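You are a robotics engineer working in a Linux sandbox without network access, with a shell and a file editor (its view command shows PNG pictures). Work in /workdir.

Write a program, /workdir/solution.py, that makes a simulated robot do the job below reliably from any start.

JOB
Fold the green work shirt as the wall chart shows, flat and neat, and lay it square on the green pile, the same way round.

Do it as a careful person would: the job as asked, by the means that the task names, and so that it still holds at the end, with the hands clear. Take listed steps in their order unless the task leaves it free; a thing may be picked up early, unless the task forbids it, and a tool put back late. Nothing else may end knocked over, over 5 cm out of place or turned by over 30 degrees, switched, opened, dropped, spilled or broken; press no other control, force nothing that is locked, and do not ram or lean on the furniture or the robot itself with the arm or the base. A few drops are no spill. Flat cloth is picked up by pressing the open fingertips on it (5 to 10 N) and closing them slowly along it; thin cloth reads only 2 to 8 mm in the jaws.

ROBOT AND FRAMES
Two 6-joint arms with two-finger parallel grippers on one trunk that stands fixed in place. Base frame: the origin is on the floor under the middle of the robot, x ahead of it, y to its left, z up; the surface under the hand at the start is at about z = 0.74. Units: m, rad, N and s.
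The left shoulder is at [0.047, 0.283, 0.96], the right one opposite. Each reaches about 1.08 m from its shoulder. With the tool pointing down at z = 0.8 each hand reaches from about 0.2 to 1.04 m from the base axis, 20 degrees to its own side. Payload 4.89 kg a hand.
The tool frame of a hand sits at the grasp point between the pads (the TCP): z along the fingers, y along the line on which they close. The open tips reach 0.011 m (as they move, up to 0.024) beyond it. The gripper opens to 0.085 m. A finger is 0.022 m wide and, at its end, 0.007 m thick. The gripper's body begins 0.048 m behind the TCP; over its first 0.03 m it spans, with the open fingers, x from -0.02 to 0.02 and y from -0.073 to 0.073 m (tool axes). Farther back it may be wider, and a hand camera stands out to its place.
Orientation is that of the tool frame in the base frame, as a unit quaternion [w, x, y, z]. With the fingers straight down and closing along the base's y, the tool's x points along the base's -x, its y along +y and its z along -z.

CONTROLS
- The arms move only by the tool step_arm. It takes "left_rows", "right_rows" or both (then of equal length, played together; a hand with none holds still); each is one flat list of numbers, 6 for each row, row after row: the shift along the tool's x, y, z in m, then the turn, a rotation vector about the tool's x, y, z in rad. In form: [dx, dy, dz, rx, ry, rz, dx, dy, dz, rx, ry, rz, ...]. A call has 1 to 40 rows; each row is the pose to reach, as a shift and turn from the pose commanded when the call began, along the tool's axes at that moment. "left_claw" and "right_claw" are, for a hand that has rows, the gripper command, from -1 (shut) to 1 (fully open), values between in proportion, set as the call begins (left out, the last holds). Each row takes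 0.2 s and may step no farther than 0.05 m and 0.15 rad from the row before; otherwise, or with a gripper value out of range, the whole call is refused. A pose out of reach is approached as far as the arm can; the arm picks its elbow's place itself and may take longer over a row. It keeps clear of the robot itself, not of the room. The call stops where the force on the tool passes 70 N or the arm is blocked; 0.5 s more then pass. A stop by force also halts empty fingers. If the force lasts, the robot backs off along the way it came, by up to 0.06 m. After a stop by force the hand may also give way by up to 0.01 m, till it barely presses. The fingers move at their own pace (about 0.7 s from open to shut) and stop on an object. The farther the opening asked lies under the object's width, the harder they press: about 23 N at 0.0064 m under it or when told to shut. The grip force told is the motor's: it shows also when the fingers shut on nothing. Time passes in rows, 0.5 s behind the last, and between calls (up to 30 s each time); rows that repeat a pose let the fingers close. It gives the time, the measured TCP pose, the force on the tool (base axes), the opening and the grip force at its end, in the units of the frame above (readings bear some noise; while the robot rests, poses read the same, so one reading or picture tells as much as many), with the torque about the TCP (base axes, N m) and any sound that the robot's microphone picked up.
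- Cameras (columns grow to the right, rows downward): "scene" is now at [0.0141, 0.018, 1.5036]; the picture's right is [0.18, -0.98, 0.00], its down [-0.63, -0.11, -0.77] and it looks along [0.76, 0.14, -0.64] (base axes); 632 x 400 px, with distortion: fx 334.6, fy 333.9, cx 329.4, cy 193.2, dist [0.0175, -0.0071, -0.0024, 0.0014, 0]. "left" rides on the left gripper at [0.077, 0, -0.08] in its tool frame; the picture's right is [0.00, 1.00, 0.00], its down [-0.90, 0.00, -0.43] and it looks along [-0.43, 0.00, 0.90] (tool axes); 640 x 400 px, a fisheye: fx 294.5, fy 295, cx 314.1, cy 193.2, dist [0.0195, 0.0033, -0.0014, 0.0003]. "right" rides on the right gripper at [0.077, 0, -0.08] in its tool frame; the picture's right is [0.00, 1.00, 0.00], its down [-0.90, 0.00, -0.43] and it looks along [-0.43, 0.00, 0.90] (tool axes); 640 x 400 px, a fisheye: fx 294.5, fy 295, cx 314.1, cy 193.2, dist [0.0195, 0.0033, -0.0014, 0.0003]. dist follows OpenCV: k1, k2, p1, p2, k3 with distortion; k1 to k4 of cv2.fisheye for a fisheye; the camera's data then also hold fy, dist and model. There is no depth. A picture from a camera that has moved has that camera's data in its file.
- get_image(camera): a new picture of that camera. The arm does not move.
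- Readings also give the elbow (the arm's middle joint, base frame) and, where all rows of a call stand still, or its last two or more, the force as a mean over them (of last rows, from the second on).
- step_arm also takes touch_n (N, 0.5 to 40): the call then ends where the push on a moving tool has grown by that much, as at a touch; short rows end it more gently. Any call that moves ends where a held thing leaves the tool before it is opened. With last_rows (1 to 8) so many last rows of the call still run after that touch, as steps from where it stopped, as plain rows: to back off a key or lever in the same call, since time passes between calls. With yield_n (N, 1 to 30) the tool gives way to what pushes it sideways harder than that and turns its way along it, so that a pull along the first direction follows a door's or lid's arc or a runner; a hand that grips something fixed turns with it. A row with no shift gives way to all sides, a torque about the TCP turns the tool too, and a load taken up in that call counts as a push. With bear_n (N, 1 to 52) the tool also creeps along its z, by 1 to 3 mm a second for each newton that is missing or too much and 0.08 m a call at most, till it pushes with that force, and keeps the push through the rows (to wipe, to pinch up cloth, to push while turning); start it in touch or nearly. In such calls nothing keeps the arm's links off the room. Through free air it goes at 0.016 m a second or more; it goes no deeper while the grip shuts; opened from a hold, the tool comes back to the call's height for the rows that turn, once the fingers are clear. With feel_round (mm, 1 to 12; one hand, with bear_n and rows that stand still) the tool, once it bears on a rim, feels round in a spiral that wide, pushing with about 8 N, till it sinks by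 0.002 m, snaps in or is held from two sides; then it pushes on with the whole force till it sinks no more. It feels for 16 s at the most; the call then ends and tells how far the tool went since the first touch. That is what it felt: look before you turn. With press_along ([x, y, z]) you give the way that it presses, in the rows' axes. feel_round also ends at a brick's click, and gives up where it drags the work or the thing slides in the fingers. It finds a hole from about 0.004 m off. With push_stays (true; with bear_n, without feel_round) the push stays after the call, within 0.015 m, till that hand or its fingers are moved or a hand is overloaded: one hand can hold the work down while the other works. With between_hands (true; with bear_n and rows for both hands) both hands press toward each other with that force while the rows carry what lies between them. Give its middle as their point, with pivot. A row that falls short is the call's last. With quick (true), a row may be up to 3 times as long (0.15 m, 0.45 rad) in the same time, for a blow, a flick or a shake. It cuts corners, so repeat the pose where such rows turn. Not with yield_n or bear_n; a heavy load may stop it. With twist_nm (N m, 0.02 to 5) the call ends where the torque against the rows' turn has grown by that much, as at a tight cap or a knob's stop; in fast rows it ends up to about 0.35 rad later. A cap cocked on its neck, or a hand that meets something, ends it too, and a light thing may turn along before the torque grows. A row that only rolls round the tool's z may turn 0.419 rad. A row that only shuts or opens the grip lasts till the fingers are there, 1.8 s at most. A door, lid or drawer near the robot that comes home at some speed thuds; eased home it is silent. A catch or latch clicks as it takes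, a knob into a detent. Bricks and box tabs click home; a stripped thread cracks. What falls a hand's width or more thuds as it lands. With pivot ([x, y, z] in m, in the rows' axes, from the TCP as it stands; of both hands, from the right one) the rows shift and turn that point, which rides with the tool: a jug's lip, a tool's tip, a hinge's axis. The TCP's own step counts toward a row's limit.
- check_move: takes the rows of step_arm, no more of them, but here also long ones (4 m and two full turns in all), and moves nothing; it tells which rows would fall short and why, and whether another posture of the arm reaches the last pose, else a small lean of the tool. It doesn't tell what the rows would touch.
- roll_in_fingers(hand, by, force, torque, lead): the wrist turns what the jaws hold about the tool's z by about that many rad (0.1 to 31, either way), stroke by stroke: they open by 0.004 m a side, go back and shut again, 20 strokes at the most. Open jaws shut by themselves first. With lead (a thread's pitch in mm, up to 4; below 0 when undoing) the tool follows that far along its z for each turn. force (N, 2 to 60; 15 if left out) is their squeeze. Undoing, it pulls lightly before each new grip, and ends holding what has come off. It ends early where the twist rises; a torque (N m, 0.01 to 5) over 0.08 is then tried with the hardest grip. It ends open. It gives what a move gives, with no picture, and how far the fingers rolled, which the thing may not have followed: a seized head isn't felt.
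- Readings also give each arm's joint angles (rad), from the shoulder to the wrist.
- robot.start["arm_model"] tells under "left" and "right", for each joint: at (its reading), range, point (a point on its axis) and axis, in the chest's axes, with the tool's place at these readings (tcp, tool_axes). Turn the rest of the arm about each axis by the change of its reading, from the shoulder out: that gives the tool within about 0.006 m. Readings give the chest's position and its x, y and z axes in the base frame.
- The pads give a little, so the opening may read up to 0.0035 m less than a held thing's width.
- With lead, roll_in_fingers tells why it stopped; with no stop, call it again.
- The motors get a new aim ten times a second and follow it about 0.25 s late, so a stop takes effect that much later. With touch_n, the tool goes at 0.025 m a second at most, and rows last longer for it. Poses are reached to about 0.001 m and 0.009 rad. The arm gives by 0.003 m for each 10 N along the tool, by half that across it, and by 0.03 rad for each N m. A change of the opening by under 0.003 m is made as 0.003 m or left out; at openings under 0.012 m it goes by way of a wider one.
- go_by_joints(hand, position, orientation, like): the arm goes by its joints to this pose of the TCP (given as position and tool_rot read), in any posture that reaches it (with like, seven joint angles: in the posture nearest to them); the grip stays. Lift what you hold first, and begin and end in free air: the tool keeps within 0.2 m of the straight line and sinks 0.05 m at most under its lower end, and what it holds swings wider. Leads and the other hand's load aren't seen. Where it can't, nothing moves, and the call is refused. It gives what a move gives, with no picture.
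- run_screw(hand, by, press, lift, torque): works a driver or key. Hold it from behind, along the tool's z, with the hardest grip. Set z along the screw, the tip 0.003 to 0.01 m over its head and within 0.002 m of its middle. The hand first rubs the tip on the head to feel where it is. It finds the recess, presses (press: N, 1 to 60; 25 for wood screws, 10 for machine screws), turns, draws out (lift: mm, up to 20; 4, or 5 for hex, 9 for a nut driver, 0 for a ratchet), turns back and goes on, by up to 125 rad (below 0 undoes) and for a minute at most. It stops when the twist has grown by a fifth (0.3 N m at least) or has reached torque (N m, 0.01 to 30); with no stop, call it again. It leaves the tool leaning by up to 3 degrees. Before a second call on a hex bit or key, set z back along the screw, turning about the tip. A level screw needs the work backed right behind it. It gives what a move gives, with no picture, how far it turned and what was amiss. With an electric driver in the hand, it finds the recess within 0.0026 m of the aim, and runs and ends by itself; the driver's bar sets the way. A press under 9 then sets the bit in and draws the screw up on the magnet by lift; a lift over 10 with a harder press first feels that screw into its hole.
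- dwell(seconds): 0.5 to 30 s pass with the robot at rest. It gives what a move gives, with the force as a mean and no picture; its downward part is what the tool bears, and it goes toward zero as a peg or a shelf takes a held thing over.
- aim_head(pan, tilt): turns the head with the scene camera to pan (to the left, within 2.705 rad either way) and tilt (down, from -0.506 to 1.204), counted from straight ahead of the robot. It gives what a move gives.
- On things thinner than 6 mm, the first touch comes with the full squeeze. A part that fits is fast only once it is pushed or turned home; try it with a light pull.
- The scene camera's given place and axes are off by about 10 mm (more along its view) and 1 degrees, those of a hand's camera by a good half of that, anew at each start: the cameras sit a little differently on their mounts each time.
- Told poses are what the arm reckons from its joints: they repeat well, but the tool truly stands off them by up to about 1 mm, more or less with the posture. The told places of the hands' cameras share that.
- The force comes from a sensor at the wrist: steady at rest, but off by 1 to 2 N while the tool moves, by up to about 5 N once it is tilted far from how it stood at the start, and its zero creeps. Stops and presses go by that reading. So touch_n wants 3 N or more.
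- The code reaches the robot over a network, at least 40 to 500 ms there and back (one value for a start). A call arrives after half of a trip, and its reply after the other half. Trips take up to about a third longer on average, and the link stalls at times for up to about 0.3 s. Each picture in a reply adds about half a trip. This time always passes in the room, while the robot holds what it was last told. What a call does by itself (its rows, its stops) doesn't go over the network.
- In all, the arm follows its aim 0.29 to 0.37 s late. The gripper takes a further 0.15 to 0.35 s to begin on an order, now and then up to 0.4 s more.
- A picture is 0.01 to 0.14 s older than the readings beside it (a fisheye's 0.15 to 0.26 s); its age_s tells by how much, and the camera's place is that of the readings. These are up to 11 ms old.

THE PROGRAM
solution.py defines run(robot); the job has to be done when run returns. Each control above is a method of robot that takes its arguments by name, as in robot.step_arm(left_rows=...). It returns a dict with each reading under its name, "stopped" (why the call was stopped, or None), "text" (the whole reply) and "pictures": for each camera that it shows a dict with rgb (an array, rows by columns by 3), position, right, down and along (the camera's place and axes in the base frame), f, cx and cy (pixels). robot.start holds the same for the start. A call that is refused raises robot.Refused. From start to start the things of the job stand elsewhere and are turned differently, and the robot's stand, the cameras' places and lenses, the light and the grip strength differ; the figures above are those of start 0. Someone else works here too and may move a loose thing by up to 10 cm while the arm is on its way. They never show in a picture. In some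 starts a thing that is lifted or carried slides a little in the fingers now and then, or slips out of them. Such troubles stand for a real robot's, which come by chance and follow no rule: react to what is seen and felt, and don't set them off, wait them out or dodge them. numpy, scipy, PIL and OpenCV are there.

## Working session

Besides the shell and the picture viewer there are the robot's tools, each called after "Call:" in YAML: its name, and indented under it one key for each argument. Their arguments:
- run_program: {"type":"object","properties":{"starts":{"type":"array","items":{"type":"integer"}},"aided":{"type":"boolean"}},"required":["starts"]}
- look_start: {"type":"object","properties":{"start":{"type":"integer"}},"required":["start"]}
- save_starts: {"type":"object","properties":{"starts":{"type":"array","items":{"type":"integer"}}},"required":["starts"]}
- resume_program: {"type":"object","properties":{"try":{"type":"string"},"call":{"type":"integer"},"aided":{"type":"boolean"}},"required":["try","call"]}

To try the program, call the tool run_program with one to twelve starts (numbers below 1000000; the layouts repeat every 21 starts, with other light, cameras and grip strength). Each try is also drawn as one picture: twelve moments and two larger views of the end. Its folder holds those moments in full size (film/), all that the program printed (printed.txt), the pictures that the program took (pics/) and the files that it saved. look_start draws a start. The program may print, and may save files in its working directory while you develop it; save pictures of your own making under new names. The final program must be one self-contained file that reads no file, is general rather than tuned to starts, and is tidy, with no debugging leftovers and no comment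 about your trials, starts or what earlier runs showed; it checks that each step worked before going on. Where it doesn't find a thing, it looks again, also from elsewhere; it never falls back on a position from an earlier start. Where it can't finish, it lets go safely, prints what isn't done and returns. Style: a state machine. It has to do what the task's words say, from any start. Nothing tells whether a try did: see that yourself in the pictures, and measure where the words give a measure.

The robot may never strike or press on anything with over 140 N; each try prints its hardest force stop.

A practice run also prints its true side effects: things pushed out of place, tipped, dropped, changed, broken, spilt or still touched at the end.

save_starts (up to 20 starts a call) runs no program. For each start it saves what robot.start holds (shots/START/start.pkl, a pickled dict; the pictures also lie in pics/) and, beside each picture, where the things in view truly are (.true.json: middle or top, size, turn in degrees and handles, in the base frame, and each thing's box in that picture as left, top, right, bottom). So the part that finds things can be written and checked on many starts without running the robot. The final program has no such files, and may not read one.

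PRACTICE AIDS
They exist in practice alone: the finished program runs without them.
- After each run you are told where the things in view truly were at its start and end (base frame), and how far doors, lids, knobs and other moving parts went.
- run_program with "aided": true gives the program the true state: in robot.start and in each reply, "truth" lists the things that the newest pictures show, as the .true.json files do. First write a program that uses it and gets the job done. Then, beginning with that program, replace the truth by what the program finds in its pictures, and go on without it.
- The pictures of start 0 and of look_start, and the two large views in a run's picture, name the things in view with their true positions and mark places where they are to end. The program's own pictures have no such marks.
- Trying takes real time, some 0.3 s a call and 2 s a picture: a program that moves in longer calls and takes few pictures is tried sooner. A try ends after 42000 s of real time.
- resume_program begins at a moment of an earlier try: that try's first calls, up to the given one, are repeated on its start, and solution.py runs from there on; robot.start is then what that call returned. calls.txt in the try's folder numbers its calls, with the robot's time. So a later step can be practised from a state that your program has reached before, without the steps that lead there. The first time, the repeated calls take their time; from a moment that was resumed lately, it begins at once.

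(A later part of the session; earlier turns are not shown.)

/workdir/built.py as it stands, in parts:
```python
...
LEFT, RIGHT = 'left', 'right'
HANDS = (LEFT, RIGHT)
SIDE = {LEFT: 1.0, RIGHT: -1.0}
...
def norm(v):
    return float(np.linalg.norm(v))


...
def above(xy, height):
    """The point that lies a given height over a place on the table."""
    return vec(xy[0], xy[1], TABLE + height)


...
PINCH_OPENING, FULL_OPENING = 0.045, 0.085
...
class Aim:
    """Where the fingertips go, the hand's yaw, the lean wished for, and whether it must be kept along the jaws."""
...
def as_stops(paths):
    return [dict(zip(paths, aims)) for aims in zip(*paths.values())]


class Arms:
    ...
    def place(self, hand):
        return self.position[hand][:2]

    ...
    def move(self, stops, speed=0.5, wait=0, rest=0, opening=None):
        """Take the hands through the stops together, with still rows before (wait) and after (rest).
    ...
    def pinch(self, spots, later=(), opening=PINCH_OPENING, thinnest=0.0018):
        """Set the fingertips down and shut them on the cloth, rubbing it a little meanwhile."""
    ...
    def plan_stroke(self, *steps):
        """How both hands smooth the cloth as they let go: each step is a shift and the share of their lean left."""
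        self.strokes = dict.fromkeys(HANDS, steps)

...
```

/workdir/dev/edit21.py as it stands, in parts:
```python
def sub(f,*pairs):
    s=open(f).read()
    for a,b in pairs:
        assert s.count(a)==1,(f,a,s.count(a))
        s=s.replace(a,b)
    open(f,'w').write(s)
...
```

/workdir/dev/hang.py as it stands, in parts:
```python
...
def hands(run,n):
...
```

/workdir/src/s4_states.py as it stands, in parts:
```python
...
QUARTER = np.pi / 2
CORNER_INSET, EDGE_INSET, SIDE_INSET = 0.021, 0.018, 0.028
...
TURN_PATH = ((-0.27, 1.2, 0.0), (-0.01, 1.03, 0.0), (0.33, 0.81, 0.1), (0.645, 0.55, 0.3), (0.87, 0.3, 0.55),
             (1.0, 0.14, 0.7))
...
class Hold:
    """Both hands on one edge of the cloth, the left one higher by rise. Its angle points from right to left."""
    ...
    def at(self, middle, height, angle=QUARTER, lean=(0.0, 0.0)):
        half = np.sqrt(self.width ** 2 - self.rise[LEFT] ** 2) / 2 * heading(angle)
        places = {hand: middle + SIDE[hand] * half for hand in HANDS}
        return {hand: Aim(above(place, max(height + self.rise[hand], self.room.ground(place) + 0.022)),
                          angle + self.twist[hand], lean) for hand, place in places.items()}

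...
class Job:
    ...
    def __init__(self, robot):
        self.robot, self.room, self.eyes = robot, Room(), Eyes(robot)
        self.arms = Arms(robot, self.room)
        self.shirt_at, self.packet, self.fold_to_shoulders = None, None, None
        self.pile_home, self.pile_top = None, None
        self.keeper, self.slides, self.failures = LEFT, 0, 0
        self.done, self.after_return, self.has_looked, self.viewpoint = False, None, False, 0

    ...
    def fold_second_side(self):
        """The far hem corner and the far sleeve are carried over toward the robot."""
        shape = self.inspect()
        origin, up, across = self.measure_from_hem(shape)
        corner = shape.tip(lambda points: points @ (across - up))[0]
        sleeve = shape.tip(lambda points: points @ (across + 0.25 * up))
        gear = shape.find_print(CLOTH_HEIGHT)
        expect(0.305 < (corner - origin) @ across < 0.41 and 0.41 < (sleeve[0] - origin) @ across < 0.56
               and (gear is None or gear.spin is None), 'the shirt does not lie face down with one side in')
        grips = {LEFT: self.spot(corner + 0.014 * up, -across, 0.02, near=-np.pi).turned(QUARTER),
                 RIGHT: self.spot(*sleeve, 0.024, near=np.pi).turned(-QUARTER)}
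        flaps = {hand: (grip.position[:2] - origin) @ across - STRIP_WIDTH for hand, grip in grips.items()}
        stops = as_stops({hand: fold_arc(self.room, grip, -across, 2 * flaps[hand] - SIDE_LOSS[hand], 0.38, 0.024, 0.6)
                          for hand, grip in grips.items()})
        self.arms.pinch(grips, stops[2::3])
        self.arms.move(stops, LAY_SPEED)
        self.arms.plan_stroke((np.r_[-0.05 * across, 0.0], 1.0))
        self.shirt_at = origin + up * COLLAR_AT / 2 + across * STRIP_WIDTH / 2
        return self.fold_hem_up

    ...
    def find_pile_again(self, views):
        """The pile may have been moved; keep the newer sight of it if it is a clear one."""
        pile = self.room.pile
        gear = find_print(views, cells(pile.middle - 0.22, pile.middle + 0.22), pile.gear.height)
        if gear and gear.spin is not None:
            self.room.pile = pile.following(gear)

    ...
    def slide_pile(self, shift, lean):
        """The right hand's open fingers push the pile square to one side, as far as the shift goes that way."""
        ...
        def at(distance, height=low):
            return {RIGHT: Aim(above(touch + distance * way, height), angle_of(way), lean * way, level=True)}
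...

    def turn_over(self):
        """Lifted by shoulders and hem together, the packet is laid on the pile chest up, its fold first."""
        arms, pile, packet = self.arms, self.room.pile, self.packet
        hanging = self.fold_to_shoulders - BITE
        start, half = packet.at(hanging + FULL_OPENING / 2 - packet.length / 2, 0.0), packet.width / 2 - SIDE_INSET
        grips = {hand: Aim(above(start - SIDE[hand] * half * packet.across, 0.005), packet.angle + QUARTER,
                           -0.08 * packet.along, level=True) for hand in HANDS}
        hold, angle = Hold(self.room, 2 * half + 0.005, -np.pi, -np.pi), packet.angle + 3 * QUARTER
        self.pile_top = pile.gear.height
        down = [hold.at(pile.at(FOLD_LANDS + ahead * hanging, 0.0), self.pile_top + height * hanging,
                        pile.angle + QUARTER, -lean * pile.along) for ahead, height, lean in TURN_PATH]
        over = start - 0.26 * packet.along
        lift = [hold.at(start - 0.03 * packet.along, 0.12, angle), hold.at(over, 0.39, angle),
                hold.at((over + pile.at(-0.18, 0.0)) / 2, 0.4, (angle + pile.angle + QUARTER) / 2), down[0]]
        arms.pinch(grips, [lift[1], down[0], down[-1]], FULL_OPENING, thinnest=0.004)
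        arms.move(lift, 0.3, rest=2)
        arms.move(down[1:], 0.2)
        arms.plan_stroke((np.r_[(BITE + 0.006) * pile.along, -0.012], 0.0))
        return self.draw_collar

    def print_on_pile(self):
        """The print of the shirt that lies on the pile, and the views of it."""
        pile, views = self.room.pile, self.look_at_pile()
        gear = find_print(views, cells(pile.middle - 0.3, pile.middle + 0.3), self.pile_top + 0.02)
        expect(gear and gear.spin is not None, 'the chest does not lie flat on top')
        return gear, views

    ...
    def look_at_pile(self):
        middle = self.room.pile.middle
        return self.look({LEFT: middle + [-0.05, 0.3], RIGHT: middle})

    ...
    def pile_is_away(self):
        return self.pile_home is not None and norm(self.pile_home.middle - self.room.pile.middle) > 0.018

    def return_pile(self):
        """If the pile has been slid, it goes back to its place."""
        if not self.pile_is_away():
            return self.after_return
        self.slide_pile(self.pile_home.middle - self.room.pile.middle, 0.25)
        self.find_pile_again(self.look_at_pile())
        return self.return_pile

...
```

```bash
cd /workdir; cat src/s3_motion.py; ls runs dev; diff -r dev/src_025 src && echo same
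```

```text
# ---------------------------------------------------------------- motion

PINCH_OPENING, FULL_OPENING = 0.045, 0.085
TIP_TRAVEL, FINGER_WIDTH = 0.013, 0.022
PINCH_FORCE, RUB = 6.5, 0.0012
PAT_FORCE, PAT_RISE = 10.0, 0.06
CLOTH_STIFFNESS = 150.0
MOST_ROWS = 11
LEANS = np.array([(0.0, 0.0)] + [size * heading(a) for size in np.arange(0.12, 1.5, 0.12)
                                 for a in np.linspace(0, 2 * np.pi, 8 + 2 * int(size * 14), endpoint=False)])


class Aim:
    """Where the fingertips go, the hand's yaw, the lean wished for, and whether it must be kept along the jaws."""

    def __init__(self, position, yaw, lean=(0.0, 0.0), level=False):
        self.position, self.yaw, self.lean, self.level = np.asarray(position, float), yaw, vec(*lean), level

    def turned(self, angle):
        return Aim(self.position, self.yaw + angle, self.lean, self.level)

    def shifted(self, x, y, z):
        return Aim(self.position + [x, y, z], self.yaw, self.lean, self.level)


def as_stops(paths):
    return [dict(zip(paths, aims)) for aims in zip(*paths.values())]


class Arms:
    """Plans and plays the moves of both arms, clear of the room and of each other.

    A stop is a dict with an Aim for each hand that moves. While a hand holds cloth, the half turns
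    chosen at its pinch are added to the yaw of its aims.
    """

    def __init__(self, robot, room):
        self.robot, self.room, self.state = robot, room, dict(robot.start)
        self.position, self.lean = {}, {}
        self.yaw, self.half_turns = dict.fromkeys(HANDS, 0.0), dict.fromkeys(HANDS, 0.0)
        self.shut, self.strokes, self.misses = set(), {}, 0
        for hand in HANDS:
            self.read_pose(hand, with_turn=True)

    def measured(self, hand):
        w, x, y, z = self.state[hand + '_tool_rot']
        frame = Rotation.from_quat([x, y, z, w]).as_matrix()
        return self.state[hand + '_position'] + FINGERTIP * frame[:, 2], frame

    def read_pose(self, hand, with_turn=False):
        self.position[hand], frame = self.measured(hand)
        if with_turn:
            lean = self.lean[hand] = unit(frame[:2, 2]) * np.arccos(np.clip(-frame[2, 2], -1, 1))
            self.yaw[hand] += wrap(angle_of(-(turn([-lean[1], lean[0], 0]) @ frame)[:, 0]) - self.yaw[hand])

    def frame(self, hand):
        return tool_frame(self.yaw[hand], self.lean[hand])

    def place(self, hand):
        return self.position[hand][:2]

    def height(self, hand):
        return self.position[hand][2] - TABLE

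    def here(self, hand):
        return Aim(self.position[hand], self.yaw[hand] - self.half_turns[hand], self.lean[hand])

    def row(self, hand, shift):
        """A pose for a track: the hand as it is, moved by a level shift."""
        return self.position[hand] + np.r_[shift, 0.0], self.yaw[hand], self.lean[hand]

    def width(self, hand):
        return self.state[hand + '_gripper_width']

    def holds(self, hand):
        return hand in self.shut and 0.0006 < self.width(hand) < 0.03

    def balls(self, hand):
        return arm_shape(hand, self.position[hand], self.frame(hand)[None])[0][0]

    def best_lean(self, hand, aim, others=None, previous=None):
        """The lean that suits an aim best: (lean, the arm's balls, shortfall in m, cost)."""
        if aim.level:
            closing = left_of(heading(aim.yaw))
            leans = np.arange(-1.0, 1.01, 0.05)[:, None] * heading(aim.yaw) + (aim.lean @ closing) * closing
        else:
            leans = np.vstack([LEANS, aim.lean])
        balls, stretch, sideways, roll = arm_shape(hand, aim.position, tool_frame(aim.yaw, leans))
        gap = (self.room.clearance(balls[:, 2:-1]) - BALL_RADII[2:-1]).min(1)
        roll += 2 * np.pi * np.round((angle_of(aim.position - arm_base(hand)) - aim.yaw - roll) / (2 * np.pi))
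        short = np.maximum(stretch - STRETCH, 0) * 3 + np.maximum(0.19 - stretch, 0) + np.maximum(-gap, 0)
        short += np.maximum(0.17 - np.linalg.norm(balls[:, HUB_BALL, :2] - arm_base(hand)[:2], axis=1), 0)
        short += 0.2 * np.maximum(abs(sideways) - 0.88, 0) + 0.1 * np.maximum(abs(roll) - 2.98, 0)
        crowding = np.maximum(0.015 - gap, 0)
        if others is not None:
            squares = (balls ** 2).sum(2)[:, :, None] + (others ** 2).sum(1) - 2 * balls @ others.T
            apart = (np.sqrt(np.maximum(squares, 0)) - BALL_RADII[:, None] - BALL_RADII).min((1, 2))
            short += np.maximum(0.015 - apart, 0)
            crowding += 0.5 * np.maximum(0.05 - apart, 0)
        cost = 200 * short + 12 * crowding + 8 * np.maximum(stretch - 0.78, 0) + ((leans - aim.lean) ** 2).sum(1)
        if previous is not None:
            cost += 0.3 * ((leans - previous) ** 2).sum(1)
        best = np.argmin(cost)
        return leans[best], balls[best], short[best], cost[best]

    def settle(self, stop, previous=None):
        """Leans for the hands at one stop: (leans, shortfall, cost)."""
        balls = {hand: None if hand in stop else self.balls(hand) for hand in HANDS}
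        found = {}
        for hand in (list(stop) * 2)[:2 * len(stop) - 1]:
            found[hand] = self.best_lean(hand, stop[hand], balls[OTHER[hand]], previous and previous[hand])
            balls[hand] = found[hand][1]
        return ({hand: f[0] for hand, f in found.items()},
                sum(f[2] for f in found.values()), sum(f[3] for f in found.values()))

    def choose_half_turns(self, stops):
        """Half a turn makes no difference to a pinch: (cost, shortfall at the pinch, half turns that suit best)."""
        choices, weights = [], vec(4.0, *[1.0] * (len(stops) - 1))
        for hand, first in stops[0].items():
            scored = []
            for extra in np.pi * np.arange(-3, 4):
                if abs(first.yaw + extra - angle_of(first.position - arm_base(hand))) < 3.3:
                    cost = weights @ [self.best_lean(hand, stop[hand].turned(extra))[3] for stop in stops]
                    scored.append((cost + 0.04 * abs(first.yaw + extra - self.yaw[hand]), extra))
            choices.append(sorted(scored)[:2])
        results = []
        for choice in itertools.product(*choices):
            extras = {**self.half_turns, **{hand: extra for hand, (_, extra) in zip(stops[0], choice)}}
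            settled = [self.settle({hand: aim.turned(extras[hand]) for hand, aim in stop.items()}) for stop in stops]
            turning = sum(abs(aim.yaw + extras[hand] - self.yaw[hand]) for hand, aim in stops[0].items())
            results.append((weights @ [s[2] for s in settled] + 0.04 * turning, settled[0][1], extras))
        return min(results, key=lambda result: result[0])

    def move(self, stops, speed=0.5, wait=0, rest=0, opening=None):
        """Take the hands through the stops together, with still rows before (wait) and after (rest).

        The way is played in short calls, so that the grips are checked often.
        """
        hands = list(stops[0])
        track = {hand: [(self.position[hand], self.yaw[hand], self.lean[hand])] * (1 + wait) for hand in hands}
        for stop in stops:
            stop = {hand: stop[hand].turned(self.half_turns[hand]) for hand in hands}
            begin = {hand: track[hand][-1] for hand in hands}
            legs = int(np.ceil(max(max(norm(stop[hand].position - begin[hand][0]) / 0.2,
                                       abs(stop[hand].yaw - begin[hand][1]), 0.01) for hand in hands)))
            for leg in range(1, legs + 1):
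                t = leg / legs
                now = {hand: Aim(begin[hand][0] * (1 - t) + aim.position * t, begin[hand][1] * (1 - t) + aim.yaw * t,
                                 aim.lean * t, aim.level and leg == legs) for hand, aim in stop.items()}
                last = {hand: track[hand][-1] for hand in hands}
                leans = self.settle(now, {hand: last[hand][2] for hand in hands})[0]
                ends = {hand: (now[hand].position, now[hand].yaw, leans[hand]) for hand in hands}
                rows = max(max(norm(ends[hand][0] - last[hand][0]) / (0.2 * speed),
                               np.hypot(ends[hand][1] - last[hand][1], norm(ends[hand][2] - last[hand][2])) / 0.33)
                           for hand in hands)
                rows = max(1, int(np.ceil(rows - 0.03)))
                for hand in hands:
                    track[hand] += [tuple(a + (b - a) * row / rows for a, b in zip(last[hand], ends[hand]))
                                    for row in range(1, rows + 1)]
        track = {hand: track[hand][1:] + track[hand][-1:] * rest for hand in hands}
        count = len(track[hands[0]])
        for part in np.array_split(range(count), np.ceil(count / MOST_ROWS)):
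            self.play({hand: [poses[row] for row in part] for hand, poses in track.items()}, opening)
        for hand in hands:
            short = norm(self.measured(hand)[0] - self.position[hand]) > 0.025
            if rest or short:
                self.read_pose(hand, with_turn=short)
            if short:
                raise Trouble(f'the {hand} hand fell short of its aim')

    def play(self, track, opening=None, **feel):
        """One call: rows for a track of poses. With a stop by feel, the hands must not turn in it."""
        call = dict(feel)
        for hand, poses in track.items():
            start = self.frame(hand)
            origin = self.position[hand] - FINGERTIP * start[:, 2]
            frames = [tool_frame(yaw, lean) for _, yaw, lean in poses]
            rows = np.array([np.r_[start.T @ (pose[0] - FINGERTIP * frame[:, 2] - origin), turn_between(start, frame)]
                             for pose, frame in zip(poses, frames)])
            steps = np.diff(np.vstack([np.zeros(6), rows]), axis=0).reshape(-1, 2, 3)
            if (np.linalg.norm(steps, axis=2) > [0.049, 0.148]).any():
                call['quick'] = True
            call[hand + '_rows'] = rows.ravel().tolist()
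            if hand in self.shut:
                call[hand + '_claw'] = -1.0
            elif opening:
                call[hand + '_claw'] = float(np.clip(opening / 0.0425 - 1, -1, 1))
        self.state.update(self.robot.step_arm(**call))
        trouble = None if feel else self.state['stopped']
        if trouble and 'left the tool' in trouble and not self.shut:
            for hand in track:
                self.read_pose(hand, with_turn=True)
            row = re.search(r'row (\d+)', trouble)
            rest = {hand: [Aim(*pose).turned(-self.half_turns[hand]) for pose in poses[int(row[1]) - 1 if row else -1:]]
                    for hand, poses in track.items()}
            return self.move(as_stops(rest), opening=opening)
        for hand, poses in track.items():
            self.position[hand], self.yaw[hand], self.lean[hand] = poses[-1]
            if feel or trouble:
                self.read_pose(hand, with_turn=bool(trouble))
        empty = [hand for hand in self.shut if not self.holds(hand) and not ('bear_n' in feel and hand in track)]
        if empty or trouble:
            raise Trouble(f'the {empty[0]} hand is empty' if empty else trouble)

    def within_reach(self, hand, aim):
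        """The aim, turned a little if the hand cannot reach it as it is."""
        for twist in (0.0, 0.2, -0.2, 0.4, -0.4):
            if min(self.best_lean(hand, aim.turned(twist + extra))[2] for extra in np.pi * np.arange(-2, 3)) < 0.005:
                return aim.turned(twist)
        return aim

    def set_down(self, spots, later=(), opening=PINCH_OPENING):
        """Press the open fingertips on the cloth at these aims; later are the stops to come."""
        _, short, half_turns = self.choose_half_turns([spots, *later])
        if short > 0.02:
            raise Unlike('the cloth is out of reach')
        self.half_turns = half_turns
        shorter = TIP_TRAVEL * (opening / FULL_OPENING) ** 2
        self.move([{hand: aim.shifted(0, 0, rise - shorter) for hand, aim in spots.items()}
                   for rise in (0.115, 0.035, 0.01, 0.0)], speed=0.55, opening=opening)
        for _ in range(3):
            if min(self.state[hand + '_wrist_force'][2] for hand in spots) < 4.0:
                self.press(spots, PINCH_FORCE, 3)

    def pinch(self, spots, later=(), opening=PINCH_OPENING, thinnest=0.0018):
        """Set the fingertips down and shut them on the cloth, rubbing it a little meanwhile."""
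        self.set_down({hand: self.within_reach(hand, aim) for hand, aim in spots.items()}, later, opening)
        self.shut.update(spots)
        for rubs in (max(3, round(opening / 0.017)), 3, 3):
            if max(map(self.width, spots)) > 0.014:
                self.play({hand: [self.row(hand, rub * heading(self.yaw[hand])) for rub in (RUB, 0.0) * rubs]
                           for hand in spots}, bear_n=PINCH_FORCE)
        for hand in spots:
            if not thinnest < self.width(hand) < 0.03:
                self.misses += 1
                raise Missed(f'the {hand} hand did not catch the cloth')
        self.misses = 0

    def press(self, hands, force, rows=1, shift=(0.0, 0.0)):
        """Bear on what lies under the fingertips, and slide it by a shift."""
        self.play({hand: [self.row(hand, vec(*shift) * row / rows) for row in range(1, rows + 1)] for hand in hands},
                  bear_n=force)

    def lift(self, hand, rise):
        """Take an open hand straight up."""
        self.move([{hand: self.here(hand).shifted(0, 0, rise)}], 0.2)

    def pat(self, hand, spots):
        """At each of these aims the open fingertips press the cloth flat."""
        spots = [self.within_reach(hand, aim) for aim in spots]
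        self.half_turns = self.choose_half_turns([{hand: aim} for aim in spots])[2]
        way = [spots[0].shifted(0, 0, 2 * PAT_RISE)]
        for aim in spots:
            over = aim.shifted(0, 0, PAT_RISE)
            self.move(as_stops({hand: [*way, over, over, aim]}), 0.3, opening=PINCH_OPENING)
            self.press([hand], PAT_FORCE)
            way = [over, over]
        self.lift(hand, 2 * PAT_RISE)

    def plan_stroke(self, *steps):
        """How both hands smooth the cloth as they let go: each step is a shift and the share of their lean left."""
        self.strokes = dict.fromkeys(HANDS, steps)

    def let_go(self, hands, then=()):
        """Open these hands, make the planned stroke or else draw back, lift them and go on to further stops.

        A thick fold can stay between half-open fingers, so they open fully while they are still low.
        """
        self.shut.difference_update(hands)
        self.half_turns.update(dict.fromkeys(hands, 0.0))
        stops = as_stops({hand: [Aim(self.position[hand] + shift, self.yaw[hand], self.lean[hand] * share)
                                 for shift, share in self.strokes.pop(hand, [(-0.03 * self.frame(hand)[:, 2], 1.0)])]
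                          for hand in hands})
        low = {hand: aim.shifted(0, 0, 0.025) for hand, aim in stops[-1].items()}
        line = self.place(LEFT) - self.place(RIGHT)
        apart = unit(line) * np.clip(0.16 - norm(line) / 2, 0.0, 0.08)
        self.move([*stops, low], wait=3, opening=PINCH_OPENING)
        self.move([{hand: aim.shifted(0, 0, 0.03) for hand, aim in low.items()},
                   {hand: aim.shifted(*(SIDE[hand] * apart), 0.07) for hand, aim in low.items()}],
                  wait=1, opening=FULL_OPENING)
        if then:
            self.move(then, rest=2, opening=PINCH_OPENING)

    def tension(self):
        """The pull between the hands (N) and their distance."""
        line = self.position[LEFT] - self.position[RIGHT]
        forces = vec(*self.state['right_wrist_force']) - self.state['left_wrist_force']
        return float(forces @ unit(line)) / 2, norm(line)

    def stretch(self, most):
        """Part the hands till the cloth between them is taut; gives the distance at which it barely is."""
        for _ in range(3):
            pull, distance = self.tension()
            if pull > 2.0 or distance > most - 0.004:
                break
            way = unit(self.position[LEFT] - self.position[RIGHT])
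            steps = np.linspace(0, (most - distance) / 2, 6)[1:]
            self.play({hand: [(self.position[hand] + SIDE[hand] * step * way, self.yaw[hand], self.lean[hand])
                              for step in steps] for hand in HANDS}, touch_n=3.0)
        pull, distance = self.tension()
        return distance - max(pull - 1.2, 0.0) / CLOTH_STIFFNESS
dev:
b3.py
base0.py
c1.py
c2.py
c3.py
chk_pile.py
ck.py
ck2.py
dr.py
e1.py
e2.py
e24.py
e25.py
e3.py
edit21.py
edit22.py
edit23.py
end.py
endkin.py
f2.py
f3.py
fake0.py
fin.py
fl.py
g1.py
h3.py
hang.py
hemkin.py
hm.py
j25.py
kin0.py
l25.py
lat.py
lg.py
ln.py
ln2.py
mkdebug.py
mont.py
o1.py
ov.py
pk.py
pm.py
reach9.py
rel.py
rel2.py
rel3.py
rp.py
rp2.py
rp3.py
rv.py
s25.py
scan1.py
scan2.py
seq.py
sh3.py
sh4.py
short.py
short2.py
solution_019.py
specs.txt
sq.py
src_007
src_008
src_016
src_017
src_018
src_019
src_021
src_022
src_023
src_025
stage.py
t.py
t25.py
tp.py
tr.py
tv.py
util.py
v1.py
v2.py
v3.py
vis0.py
w25.py
wl.py
wl2.py
wl3.py
zo.py

runs:
003_start0
004_start13
004_start15
004_start3
005_start0
005_start10
005_start13
005_start14
005_start15
005_start16
005_start19
005_start3
005_start4
005_start5
005_start6
005_start7
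006_start0
006_start1
006_start12
006_start13
006_start17
006_start18
006_start19
006_start20
006_start3
006_start4
006_start5
006_start8
007_start0
007_start1
007_start12
007_start13
007_start17
007_start18
007_start19
007_start20
007_start3
007_start4
007_start5
007_start8
008_start0
008_start17
008_start18
008_start19
008_start5
008_start9
009_start17
010_start17
011_start17
012_start17
013_start17
014_start17
015_start17
016_start17
017_start21
017_start22
017_start23
017_start26
017_start28
017_start30
017_start31
017_start32
017_start34
017_start35
017_start36
017_start39
018_start45
018_start46
018_start48
018_start49
018_start50
018_start51
018_start54
018_start57
018_start58
018_start59
018_start61
018_start62
019_start63
019_start64
019_start65
019_start66
019_start68
019_start71
019_start72
019_start78
020_start0
021_start102
021_start104
021_start85
021_start86
021_start89
021_start92
021_start93
021_start94
021_start95
021_start96
021_start97
021_start98
022_start105
022_start106
022_start107
022_start110
022_start111
022_start112
022_start114
022_start116
022_start117
022_start118
022_start121
022_start135
023_start148
023_start149
023_start150
023_start151
023_start155
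023_start156
023_start157
023_start159
023_start160
023_start162
023_start165
023_start167
024_start210
024_start211
024_start215
024_start216
024_start217
024_start219
024_start221
024_start223
024_start224
024_start226
024_start227
024_start229
025_start233
025_start234
025_start235
025_start236
025_start237
025_start239
025_start241
025_start242
025_start243
025_start246
025_start249
025_start251
same
```

```bash
cd /workdir; for d in runs/025_* runs/024_*; do echo -n "$d: "; tail -1 $d/calls.txt | cut -c1-90; done; echo; diff dev/src_023/s4_states.py src/s4_states.py; ls runs/025_start233 runs/025_start233/film; cat dev/endkin.py
```

```text
runs/025_start233: 138 254.7 s get_image
runs/025_start234: 139 324.7 s get_image
runs/025_start235: 123 232.4 s get_image
runs/025_start236: 131 242.0 s get_image
runs/025_start237: 147 330.2 s get_image
runs/025_start239: 135 259.8 s get_image
runs/025_start241: 121 249.6 s get_image
runs/025_start242: 156 334.0 s get_image
runs/025_start243: 152 266.7 s get_image
runs/025_start246: 146 252.1 s get_image
runs/025_start249: 120 225.5 s get_image
runs/025_start251: 221 370.1 s get_image
runs/024_start210: 132 273.7 s get_image
runs/024_start211: 150 285.1 s get_image
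runs/024_start215: 301 616.2 s step_arm
runs/024_start216: 291 650.4 s step_arm
runs/024_start217: 111 217.7 s get_image
runs/024_start219: 144 285.2 s get_image
runs/024_start221: 154 321.8 s get_image
runs/024_start223: 113 215.4 s get_image
runs/024_start224: 118 216.5 s get_image
runs/024_start226: 128 239.3 s get_image
runs/024_start227: 111 227.3 s get_image
runs/024_start229: 286 533.6 s get_image

21,25c21,26
< # Laying the packet on the pile: where its fold lands along the pile, and the hands' way as (distance before its
< # end, height, lean).
< FOLD_LANDS = -0.178
< TURN_PATH = ((0.345, 0.326, 0.0), (0.275, 0.28, 0.0), (0.183, 0.22, 0.1), (0.097, 0.15, 0.3), (0.035, 0.08, 0.55),
<              (0.0, 0.036, 0.7))
---
> # Laying the packet on the pile: how far in from the shoulders it is pinched, so that the hem is well in the jaws,
> # where its fold lands along the pile, and the hands' way as (distance from there, height, lean), the first two as
> # shares of the length that hangs from the hands.
> BITE, FOLD_LANDS = 0.093, -0.178
> TURN_PATH = ((-0.27, 1.2, 0.0), (-0.01, 1.03, 0.0), (0.33, 0.81, 0.1), (0.645, 0.55, 0.3), (0.87, 0.3, 0.55),
>              (1.0, 0.14, 0.7))
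77c78
< MOST_FAILURES, MOST_TIME = 6, 600
---
> MOST_FAILURES, MOST_SLIDES, MOST_TIME = 6, 16, 85
361c362,363
<         arms.plan_stroke((np.r_[0.045 * up, -0.011], 0.3), (np.r_[0.07 * up, -0.003], 0.0))
---
>         arms.plan_stroke((np.r_[0.045 * up, -0.011], 0.3), (np.r_[0.07 * up, -0.003], 0.0),
>                          (np.r_[0.1 * up, 0.008], 0.0))
439c441
<         expect(self.slides < 8, 'the pile does not go where it is pushed')
---
>         expect(self.slides < MOST_SLIDES, 'the pile does not go where it is pushed')
464,466c466,467
<         bite = np.clip(2 * self.fold_to_shoulders - COLLAR_AT + 0.041, 0.06, 0.09)
<         opening, hanging = min(bite + 0.002, FULL_OPENING), self.fold_to_shoulders - bite
<         start, half = packet.at(hanging + opening / 2 - packet.length / 2, 0.0), packet.width / 2 - SIDE_INSET
---
>         hanging = self.fold_to_shoulders - BITE
>         start, half = packet.at(hanging + FULL_OPENING / 2 - packet.length / 2, 0.0), packet.width / 2 - SIDE_INSET
468c469
<                            -0.1 * packet.along, level=True) for hand in HANDS}
---
>                            -0.08 * packet.along, level=True) for hand in HANDS}
471,472c472,473
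<         down = [hold.at(pile.at(FOLD_LANDS + hanging - back, 0.0), self.pile_top + height, pile.angle + QUARTER,
<                         -lean * pile.along) for back, height, lean in TURN_PATH]
---
>         down = [hold.at(pile.at(FOLD_LANDS + ahead * hanging, 0.0), self.pile_top + height * hanging,
>                         pile.angle + QUARTER, -lean * pile.along) for ahead, height, lean in TURN_PATH]
476c477
<         arms.pinch(grips, [lift[1], down[0], down[-1]], opening, thinnest=0.004)
---
>         arms.pinch(grips, [lift[1], down[0], down[-1]], FULL_OPENING, thinnest=0.004)
479c480
<         arms.plan_stroke((np.r_[(bite + 0.006) * pile.along, -0.012], 0.0))
---
>         arms.plan_stroke((np.r_[(BITE + 0.006) * pile.along, -0.012], 0.0))
runs/025_start233:
calls.txt
film
film.png
pics
printed.txt
solution.py

runs/025_start233/film:
00_0s.png
01_17s.png
02_33s.png
03_50s.png
04_68s.png
05_88s.png
06_113s.png
07_136s.png
08_160s.png
09_190s.png
10_226s.png
11_255s.png
"""kinematics of the end phase with ideal perception in all layouts"""
import sys,os,pickle
G={}; exec(''.join(open('/workdir/src/'+f).read() for f in('s1_geom.py','s2_vision.py','s3_motion.py','s4_states.py')),G); globals().update(G)
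L={0:(.34,.43,(.68,-.424),-5),1:(.39,.08,(.748,-.757),-4),2:(.29,.08,(.565,-.752),13),3:(.29,.38,(.585,-.416),-10),4:(.24,.43,(.566,-.399),-10),5:(.19,.38,(.464,-.38),0),6:(.34,.33,(.657,-.50),-10),7:(.24,.48,(.503,-.384),-1),8:(.19,.38,(.566,-.456),-7),9:(.44,.03,(.771,-.797),3),10:(.19,.38,(.56,-.416),20),11:(.39,.18,(.731,-.606),14),12:(.29,.18,(.611,-.627),-2),13:(.29,.38,(.559,-.472),7),14:(.24,.33,(.462,-.44),-1),15:(.29,.38,(.667,-.446),-4),16:(.34,.33,(.626,-.529),11),17:(.19,.38,(.484,-.481),8),18:(.34,.43,(.599,-.332),-1),19:(.34,.33,(.685,-.51),11),20:(.24,.33,(.597,-.516),7)}
class Bot:
    class Refused(Exception): pass
    start={h+k:v for h,y in((LEFT,.24),(RIGHT,-.2)) for k,v in(('_position',vec(.5,y,1.1)),('_tool_rot',[0,0,1,0]),('_gripper_width',.005),('_wrist_force',[0,0,5.]))}
    start['time']=0
G['Eyes']=lambda r:None
def trial(n,shift=(0,0),dyaw=0,verbose=False,why=False,pw=.275,pa=0):
    xf,yp,pc,yaw=L[n]; job=Job(Bot); room=job.room; arms=job.arms
    room.front,room.back,room.wall,room.left,room.tall=xf,xf+.79,yp-1.034,yp+.004,yp+.175
    a=np.radians(yaw+dyaw); pc=vec(*pc)+shift; room.pile=Box(pc,a,.36,.286,Print(pc-.027*heading(a),.034,a)); W={}; now=['']; rows=[0]; LE={}; PL=[]; PS=[]
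    sp=job.slide_pile
    def slide(shift,lean):
        PL.clear(); sp(shift,lean); w=unit(PL[-1][0][:2]-PL[0][0][:2])
        PS.append('%s way %s from %s yaw %.2f lean %s tip %.4f'%(now[0],w.round(1),PL[0][0][:2].round(2),wrap(PL[0][2]-angle_of(w)),[round(float(PL[i][1]@w),2) for i in np.linspace(0,len(PL)-1,5).astype(int)],min(p[2]-TABLE+.012*np.cos(norm(l))-.011*np.sin(norm(l)) for p,l,_ in PL)))
    job.slide_pile=slide
    def play(track,opening=None,**feel):
        for i in range(len(next(iter(track.values())))):
            rows[0]+=1; old={h:(arms.position[h],arms.yaw[h],arms.lean[h]) for h in HANDS}
            for t in(.5,1):
                B={}; w=W.setdefault(now[0],dict(apart=9,clear=9,stretch=0,near=9,side=0,roll=0))
                for h in HANDS:
                    p,y,l=[o+(q-o)*t for o,q in zip(old[h],track[h][i])] if h in track else old[h]
                    b,st,sw,ro=[x[0] for x in arm_shape(h,p,tool_frame(y,l)[None])]; B[h]=b
                    ro+=2*np.pi*np.round((angle_of(p-arm_base(h))-y-ro)/(2*np.pi))
                    c=room.clearance(b[2:-1])-BALL_RADII[2:-1]
                    if why and c.min()<-.005: print(now[0],h,c.argmin()+2,b[c.argmin()+2].round(2),c.min().round(3),p.round(2),round(y,2),l.round(2))
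                    w['clear']=min(w['clear'],(room.clearance(b[2:-1])-BALL_RADII[2:-1]).min()); w['stretch']=max(w['stretch'],st); w['near']=min(w['near'],st); w['side']=max(w['side'],abs(sw)); w['roll']=max(w['roll'],abs(ro))
                D=np.linalg.norm(B[LEFT][:,None]-B[RIGHT],axis=2)-BALL_RADII[:,None]-BALL_RADII; w['apart']=min(w['apart'],D.min())
            for h in track: arms.position[h],arms.yaw[h],arms.lean[h]=track[h][i]
            if feel and now[0]=='pat': LE['pat']=max(LE.get('pat',0),norm(arms.lean[RIGHT]))
            if now[0] in('back','fetch') and arms.height(RIGHT)<0: PL.append((arms.position[RIGHT],arms.lean[RIGHT],arms.yaw[RIGHT]))
            if verbose and now[0] in verbose: print(now[0],{h:(arms.position[h].round(2).tolist(),round(arms.yaw[h],2),arms.lean[h].round(2).tolist()) for h in HANDS},round(D.min(),3),np.unravel_index(D.argmin(),D.shape))
    arms.play=play; arms.read_pose=lambda *a,**k:None; arms.measured=lambda h:(arms.position[h],arms.frame(h))
    class Flat:
        def __init__(s,origin,w): s.o,s.w=origin,w
        def profile(s,*a): return np.array([(t,s.w) for t in np.arange(.03,.45,.01)])
        def edge(s,o,al,*a): return o,al
        def tip(s,score,reach=0):
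            P=np.array([s.o,s.o+[s.w,0.012]]); return P[np.argmax(score(P))],None
    end=job.side_hold(.62)[1]; origin=vec(end[0]-.025,end[1]+.31-.002); up=vec(0,-1.); across=vec(1.,0); out=[]
    job.shirt_at=origin+.33*up+.13*across
    def inspect():
        arms.move([{hand: vantage(hand, job.shirt_at + [0.0, 0.17 * SIDE[hand]], -SIDE[hand]*QUARTER) for hand in HANDS}]); now[0]='hem'
        return Flat(origin,.255)
    job.inspect=inspect; job.measure_from_hem=lambda s:(origin,up,across); now[0]='pre'
    job.fold_hem_up(); mid=job.shirt_at.copy(); drag=mid[1]-(origin[1]-.485)
    def pop():
        job.look_at_pile(); p=room.pile
        return Print(p.gear.middle-.025*p.along,.05,p.gear.spin),None
    job.print_on_pile=pop
    def look(t,i=0.):
        stop={hand: vantage(hand, vec(*target), -SIDE[hand]*i) for hand,target in t.items()}
        if any(h in arms.shut or arms.height(h)<.15 for h in stop): arms.let_go(list(stop),[stop])
        else: arms.half_turns.update(dict.fromkeys(stop,0.)); arms.move([stop])
    job.look=look
    try:
        for _ in range(6):
            now[0]='measure'; look({LEFT:mid+[0,.12],RIGHT:(mid+[0,-.25]+room.pile.middle)/2},QUARTER); job.packet=Box(mid,-QUARTER+pa,.36,pw)
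            if job.lack_of_room()>.025: now[0]='room'; out.append('room%.2f'%job.lack_of_room()); job.make_room(); mid=job.shirt_at; look({LEFT:mid+[0,.12],RIGHT:(mid+[0,-.25]+room.pile.middle)/2},QUARTER)
            elif norm(job.shift_into_reach())>.025: now[0]='fetch'; out.append('fetch%s'%job.shift_into_reach().round(2)); job.fetch_pile()
            else: break
        out.append('gap%.2f'%(mid[1]-.18-room.right()))
        job.fold_to_shoulders=.353
        now[0]='turn'; job.turn_over(); now[0]='draw'; job.draw_collar(); now[0]='check'; job.look_at_pile(); room.pile.gear=Print(room.pile.gear.middle,.052,room.pile.gear.spin)
        while job.pile_is_away(): now[0]='back'; job.slide_pile(job.pile_home.middle-room.pile.middle,.25); job.look_at_pile()
        now[0]='pat'; job.smooth_chest(); now[0]='last'; job.look_at_pile()
        out.append('patlean%.2f'%LE.get('pat',0)); out.append('\n   '+'\n   '.join(PS))
    except Unlike as e: out.append('UNLIKE '+now[0]+' '+str(e))
    bad=[f'{s}:{k}={v:.3f}' for s,w in W.items() for k,v in w.items() if dict(apart=v<.012,clear=v<-.001,stretch=v>.807,near=v<.19,side=v>.89,roll=v>3.0)[k]]
    print(n,'drag%.2f'%drag,*out,'rows',rows[0],'turn apart %.3f'%W['turn']['apart'],'|',*bad,flush=True)
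if __name__=='__main__':
    o=eval(sys.argv[2]) if len(sys.argv)>2 else {}
    for n in eval(sys.argv[1]): trial(n,**o)
```

```bash
cd /workdir; for s in 233 242 251 235; do echo == $s; cat runs/025_start$s/printed.txt | head -30; done; cat dev/edit21.py | head -20; cat dev/s25.py | head -60
```

```text
== 233
Done: the shirt lies folded on the pile.
== 242
Done: the shirt lies folded on the pile.
== 251
return_pile: the pile does not go where it is pushed
Done: the shirt lies folded on the pile.
Not done: putting the pile back in its place.
== 235
Done: the shirt lies folded on the pile.
def sub(f,*pairs):
    s=open(f).read()
    for a,b in pairs:
        assert s.count(a)==1,(f,a,s.count(a))
        s=s.replace(a,b)
    open(f,'w').write(s)
sub('src/s1_geom.py',
('''PRINT_AT, COLLAR_AT = 0.479, 0.665
''','''PRINT_AT, COLLAR_AT, PRINT_TO_NECK = 0.479, 0.665, 0.2
'''))
sub('src/s2_vision.py',
('''        self.views, self.grid, self.mask, self.points = views, grid, mask, grid[mask].astype(float)
        self.outline = grid[rows, columns].astype(float)
''','''        self.views, self.points, self.outline = views, grid[mask].astype(float), grid[rows, columns].astype(float)
'''),
('''        self.middle, self.area = self.points.mean(0), len(self.points) * CELL ** 2

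    def covers(self, point):
        i, j = np.round((point - self.grid[0, 0]) / CELL).astype(int)
        return 0 <= i < self.mask.shape[0] and 0 <= j < self.mask.shape[1] and bool(self.mask[i, j])
from rp import *
from seq import tile
import re
def shoulder(run):
    R=Run(run); n=[m for m,f in zip(R.ns,R.files) if f.endswith('right') and m>40 and m<62][-1]; v=R.view(n); sh=B.Shape([v],R.room); gear=sh.find_print(B.CLOTH_HEIGHT)
    up=B.heading(0. if gear.spin is None else gear.angle_near(0.)); left=B.left_of(up)
    collar=sh.tip(lambda p:p@(up+.15*left)-((p-gear.middle)@left<0))[0]
    rim=sh.outline[sh.free&((sh.outline-collar)@left>.02)]; rim=rim[abs(np.linalg.norm(rim-collar,axis=1)-B.COLLAR_TO_FOLD)<.003]; pt=rim[np.argmax(rim@up)]
    Q=B.Box(gear.middle,B.angle_of(up),0,0); print(run,n,'spin',gear.spin and round(B.angle_of(up),2),'collar',Q.local(collar).round(3),'pinch',Q.local(pt).round(3),flush=True)
    im,p=draw(v,Q,.004,700,(-.15,.27),.3)
    for q,c in((collar,(255,255,0)),(pt,(255,0,0))): cv2.circle(im,p(*Q.local(q)),4,c,1)
    im=np.ascontiguousarray(np.rot90(im)); cv2.putText(im,run[-3:],(4,16),0,.6,(255,255,255),2); return im
if __name__=='__main__':
    from multiprocessing import Pool
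    runs=['025_start%d'%n for n in(251,233,242,235,234,236,237,239,241,243,246,249)]
    ims=Pool(2).map(shoulder,runs)
    box=(.25,.95,-.55,.45)
    sheet(ims[:3]+[tile('025_start251',n,box,.745,.00238) for n in(62,74,75,86,87)]+[tile('025_start239',75,box,.745,.00238)],3)
```

```bash
cd /workdir; cat > dev/edit26.py <<'EOF'
exec(open('dev/edit21.py').read().split("sub('src/s1")[0])
sub('src/s3_motion.py',
('''    def plan_stroke(self, *steps):
        """How both hands smooth the cloth as they let go: each step is a shift and the share of their lean left."""
        self.strokes = dict.fromkeys(HANDS, steps)
''','''    def plan_stroke(self, *steps, hands=HANDS):
        """How the hands smooth the cloth as they let go: each step is a shift and the share of their lean left."""
        self.strokes.update(dict.fromkeys(hands, steps))
'''))
s=open('src/s4_states.py').read()
old=s[s.index('    def turn_over(self):'):s.index('    def print_on_pile(self):')]
sub('src/s4_states.py',
('MOST_TIME = 6, 16, 85','MOST_TIME = 6, 16, 600'),
('''# Laying the packet on the pile: how far in from the shoulders it is pinched, so that the hem is well in the jaws,
# where its fold lands along the pile, and the hands' way as (distance from there, height, lean), the first two as
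# shares of the length that hangs from the hands.
BITE, FOLD_LANDS = 0.093, -0.178
''','''# Pinching the packet so that the hem is well in the jaws: the length from its fold that is to hang from a hand, and
# how far in from the shoulders each hand bites at the least and at the most.
HANGS, BITES = 0.272, {LEFT: (0.06, 0.09), RIGHT: (0.093, 0.093)}

# Laying the packet on the pile: where its fold lands along the pile, and a hand's way as (distance from there,
# height, lean), the first two as shares of the length that hangs from it.
FOLD_LANDS = -0.178
'''),
(old,'''    def turn_path(self, hand, hanging):
        """A hand's aims from its pinch on the packet to the pile, for the length that hangs from it."""
        pile, packet = self.room.pile, self.packet
        half, angle = packet.width / 2 - SIDE_INSET, packet.angle + 3 * QUARTER
        hold = Hold(self.room, 2 * half + 0.005, -np.pi, -np.pi)
        start, over = (packet.at(ahead - packet.length / 2, 0.0) for ahead in (hanging + FULL_OPENING / 2, 0.042))
        lift = [hold.at(start - 0.03 * packet.along, 0.12, angle), hold.at(over, hanging + 0.13, angle),
                hold.at((over + pile.at(-0.18, 0.0)) / 2, hanging + 0.14, (angle + pile.angle + QUARTER) / 2)]
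        down = [hold.at(pile.at(FOLD_LANDS + ahead * hanging, 0.0), self.pile_top + height * hanging,
                        pile.angle + QUARTER, -lean * pile.along) for ahead, height, lean in TURN_PATH]
        grip = Aim(above(start - SIDE[hand] * half * packet.across, 0.005), packet.angle + QUARTER,
                   -0.08 * packet.along, level=True)
        return [grip] + [stop[hand] for stop in lift + down]

    def turn_over(self):
        """Lifted by shoulders and hem together, the packet is laid on the pile chest up, its fold first."""
        arms, pile, length = self.arms, self.room.pile, self.fold_to_shoulders
        self.pile_top = pile.gear.height
        bites = {hand: np.clip(length - HANGS, *BITES[hand]) for hand in HANDS}
        grips, *stops = as_stops({hand: self.turn_path(hand, length - bite) for hand, bite in bites.items()})
        arms.pinch(grips, [stops[1], stops[3], stops[-1]], FULL_OPENING, thinnest=0.004)
        arms.move(stops[:4], 0.3, rest=2)
        arms.move(stops[4:], 0.2)
        for hand, bite in bites.items():
            arms.plan_stroke((np.r_[(bite + 0.006) * pile.along, -0.012], 0.0), hands=[hand])
        return self.draw_collar

'''),
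('(sleeve[0] - origin) @ across < 0.56','(sleeve[0] - origin) @ across < 0.54'),
('''        self.pile_home, self.pile_top = None, None
''','''        self.pile_home, self.pile_top, self.near_home = None, None, 0.018
'''),
('self.room.pile.middle) > 0.018','self.room.pile.middle) > self.near_home'),
('''        """If the pile has been slid, it goes back to its place."""
        if not self.pile_is_away():
            return self.after_return
        self.slide_pile(self.pile_home.middle - self.room.pile.middle, 0.25)
        self.find_pile_again(self.look_at_pile())
''','''        """If the pile has been slid, it goes back to its place, or as near to it as pushing brings it."""
        if not self.pile_is_away():
            return self.after_return
        before = self.room.pile.middle
        self.slide_pile(self.pile_home.middle - before, 0.25)
        self.find_pile_again(self.look_at_pile())
        if norm(self.room.pile.middle - before) < 0.005:
            self.near_home = 0.03
'''))
EOF
python dev/edit26.py && ./build.sh && awk 'length>120{print FILENAME": "FNR}' built.py; grep -n "BITE\b" built.py; grep -n "def following" -A12 src/s1_geom.py src/s2_vision.py; cat dev/rp.py; cat dev/sq.py | head -40; nproc
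```

```text
src/s2_vision.py:71:    def following(self, gear):
src/s2_vision.py-72-        """This box, moved as its print has moved."""
src/s2_vision.py-73-        angle = self.angle + gear.angle_near(self.gear.spin) - self.gear.spin
src/s2_vision.py-74-        middle = Box(gear.middle, angle, 0.0, 0.0).at(*-self.local(self.gear.middle))
src/s2_vision.py-75-        return Box(middle, angle, self.length, self.width, gear)
src/s2_vision.py-76-
src/s2_vision.py-77-
src/s2_vision.py-78-class View:
src/s2_vision.py-79-    """A picture whose pixels are sorted into bare wood, green cloth and pale print."""
src/s2_vision.py-80-
src/s2_vision.py-81-    def __init__(self, camera, picture, mount, wood=None):
src/s2_vision.py-82-        self.camera, self.picture = camera, picture
src/s2_vision.py-83-        self.remount(mount)
"""replay of the seeing for runs without logs"""
import sys,glob,os,pickle,importlib.util,numpy as np,cv2
from util import load
from seq import sheet
spec=importlib.util.spec_from_file_location('B','/workdir/built.py'); B=importlib.util.module_from_spec(spec); spec.loader.exec_module(B)
class Run:
    def __init__(s,run):
        s.run=run='024_start'+run if '_' not in run else run; s.d=f'/workdir/runs/{run}/pics/'
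        s.files=sorted(f[:-4] for f in glob.glob(s.d+'*.png')); s.ns=[int(os.path.basename(f)[:3]) for f in s.files]
        c=f'/tmp/rp_{run}.pkl'
        s.first={k:B.View(k,load(s.d+'000_'+k),np.zeros(6)) for k in('left','right','scene')}
        s.room=B.Room()
        if os.path.exists(c):
            s.mounts,s.room.__dict__,p=pickle.load(open(c,'rb')); s.room.pile=B.Box(*p[:4],B.Print(*p[4:])); return
        s.mounts={k:np.zeros(6) for k in s.first}
        V=[s.first['left'],s.first['right']]+[s.view(n) for n in s.ns[3:7]]
        B.calibrate(V,s.mounts); B.find_room(V,s.room); r=s.room
        r.pile=p=B.find_pile(V,B.cells((r.front,r.wall),(r.back,.3))); B.find_clutter(V,r)
        pickle.dump((s.mounts,{**r.__dict__,'pile':None},(p.middle,p.angle,p.length,p.width,p.gear.middle,p.gear.height,p.gear.spin)),open(c,'wb'))
    def view(s,n):
        f=s.files[len(s.ns)-1-s.ns[::-1].index(n)]; k=f.split('_')[-1]; return B.View(k,load(f),s.mounts[k],s.first[k].wood)
    def nxt(s,n): return s.ns[s.ns.index(n)+1]
    def pile(s,n):
        v=[s.view(n),s.view(s.nxt(n))]; p=s.room.pile
        g=B.find_print(v,B.cells(p.middle-.35,p.middle+.35),p.gear.height)
        if g and g.spin is not None: s.room.pile=p.following(g)
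        return v
def packet(R,n):
    v=R.pile(n); sh=B.Shape(v,R.room); vec=B.vec
    corner=sh.tip(lambda p:p@vec(-1.,1.))[0]; point,across=sh.edge(corner,vec(1.,0),vec(0,1.),.03,.24); up=-B.left_of(across)
    waist,width=sh.section(point,up,.02,.14); chest,cw=sh.section(point,up,.23,.305); up,w=B.unit(chest-waist),min(width,cw)
    P=B.Box(waist+up*(.18-.08),B.angle_of(up),.36,w)
    rims=[np.median(sh.profile(P.at(-.18,sg*(w/2-B.SIDE_INSET)),P.across,up,-.01,.011)[:,1]) for sg in(-1,1)]
    return v,sh,P,rims,(width,cw)
def draw(view,P,h,k=1100,a=(-.2,.22),b=.17):
    bb,aa=np.meshgrid(np.arange(b,-b,-1/k),np.arange(a[0],a[1],1/k),indexing='ij')
    g=(P.middle+aa[...,None]*P.along+bb[...,None]*P.across).astype('f4'); u,w=view.pixels(np.dstack([g,np.full(g.shape[:2],B.TABLE+h,'f4')]))
    im=cv2.remap(view.picture['rgb'],u,w,cv2.INTER_CUBIC).astype('f4'); im*=125/np.median(im[...,1])
    return np.ascontiguousarray(np.clip(im,0,255).astype('u1')),lambda x,y:(int((x-a[0])*k),int((b-y)*k))
def job(spec):
    run,n=spec.split(':'); R=Run(run); v,sh,P,rims,ws=packet(R,int(n)); f=np.mean(rims); bite=np.clip(2*f-.665+.041,.06,.09); out=[]
    print(spec,'rims',np.round(rims,3),'widths',np.round(ws,3),'bite %.3f'%bite,'inner finger %.3f'%(f-bite),flush=True)
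    for view in v:
        im,p=draw(view,P,.014,1300,(.0,.21))
        for sg in(-1,1):
            y=sg*(P.width/2-B.SIDE_INSET)
            for x in(f-bite-.18-.007,f+.002-.18): cv2.rectangle(im,p(x,y-.011),p(x+.007,y+.011),(255,0,0),1)
        cv2.putText(im,spec[-7:],(4,14),0,.5,(255,255,255),1); out.append(im)
    return out
if __name__=='__main__':
    from multiprocessing import Pool
    sheet(sum(Pool(4).map(job,sys.argv[2:]),[]),int(sys.argv[1]))
"""sq.py prefix: square_print's numbers replayed on the pictures of check and look_over"""
from fin import *
for d in sorted(glob.glob(f'/workdir/runs/{sys.argv[1]}*')):
    run=d.split('/')[-1]; o=[]
    for name in('draw_collar','check','look_over'):
        R=Light(run,name); ns=looks(R,name,0)[:2]; views=[R.view(n) for n in ns]; pile=R.room.pile
        grid=cells(pile.middle-.3,pile.middle+.3); gear=find_print(views,grid,R.job.pile_top+.02)
        on_table = (grid[..., 0] > R.room.front + 0.025) & (grid[..., 1] > R.room.wall + 0.025)
        plans = plans_around(Box(pile.middle, pile.angle, pile.length, pile.width, gear), views, grid, 0.03)
        out = opened((plans == GREEN).any(0) & ~(plans == BARE).any(0), 2) & on_table
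        old = footprint(views, grid, gear.height) & on_table & ~pile.covers(grid, 0.025)
        off = pile.local(gear.middle) - [PRINT_OFF_MIDDLE, 0.0]
        o.append('%s off %4.0f %4.0f turn %5.2f h %3.0f out %4.0f old %4.0f'%(name[:5],*(off*1000),gear.angle_near(pile.angle)-pile.angle,(gear.height-R.job.pile_top)*1000,out.sum()*CELL**2*1e6,old.sum()*CELL**2*1e6))
    print(run[4:],' | '.join(o),'f2s %.3f w %.3f'%(R.job.fold_to_shoulders,R.job.packet.width))
2
```

```bash
cd /workdir/dev; time python endkin.py "range(21)" | grep -v '^   ' | cut -c1-200
```

```text
0 drag0.28 room0.05 fetch[0.02 0.22] gap0.05 patlean0.40 
1 drag0.31 fetch[-0.2   0.27] fetch[-0.24  0.02] gap0.02 patlean0.10 
2 drag0.31 fetch[-0.05  0.22] gap0.04 patlean0.00 
3 drag0.20 room0.05 fetch[0.02 0.12] gap0.05 patlean0.15 
4 drag0.14 gap0.05 patlean0.30 
5 drag0.11 gap0.03 patlean0.15 
6 drag0.21 room0.10 fetch[-0.02  0.24] fetch[-0.06  0.01] gap0.03 patlean0.25 
7 drag0.10 gap0.03 patlean0.45 
8 drag0.20 fetch[0.01 0.11] gap0.05 patlean0.25 
9 drag0.31 fetch[-0.25  0.24] fetch[-0.23 -0.01] gap0.05 patlean0.35 
10 drag0.15 gap0.05 patlean0.15 
11 drag0.29 fetch[-0.17  0.14] fetch[-0.12 -0.02] gap0.05 patlean0.00 
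12 drag0.31 fetch[-0.06  0.23] fetch[-0.06  0.  ] gap0.03 patlean0.00 
13 drag0.11 gap0.10 patlean0.30 
14 drag0.13 gap0.05 patlean0.10 
15 drag0.20 room0.10 fetch[0.01 0.21] gap0.05 patlean0.25 
16 drag0.19 fetch[-0.02  0.12] gap0.05 patlean0.30 
17 drag0.11 gap0.10 patlean0.25 
18 drag0.18 gap0.05 patlean0.05 
19 drag0.22 fetch[-0.03  0.16] gap0.02 patlean0.30 
20 drag0.18 fetch[-0.01  0.11] gap0.05 patlean0.20 
real	0m48.373s
user	0m48.451s
sys	0m0.088s
```

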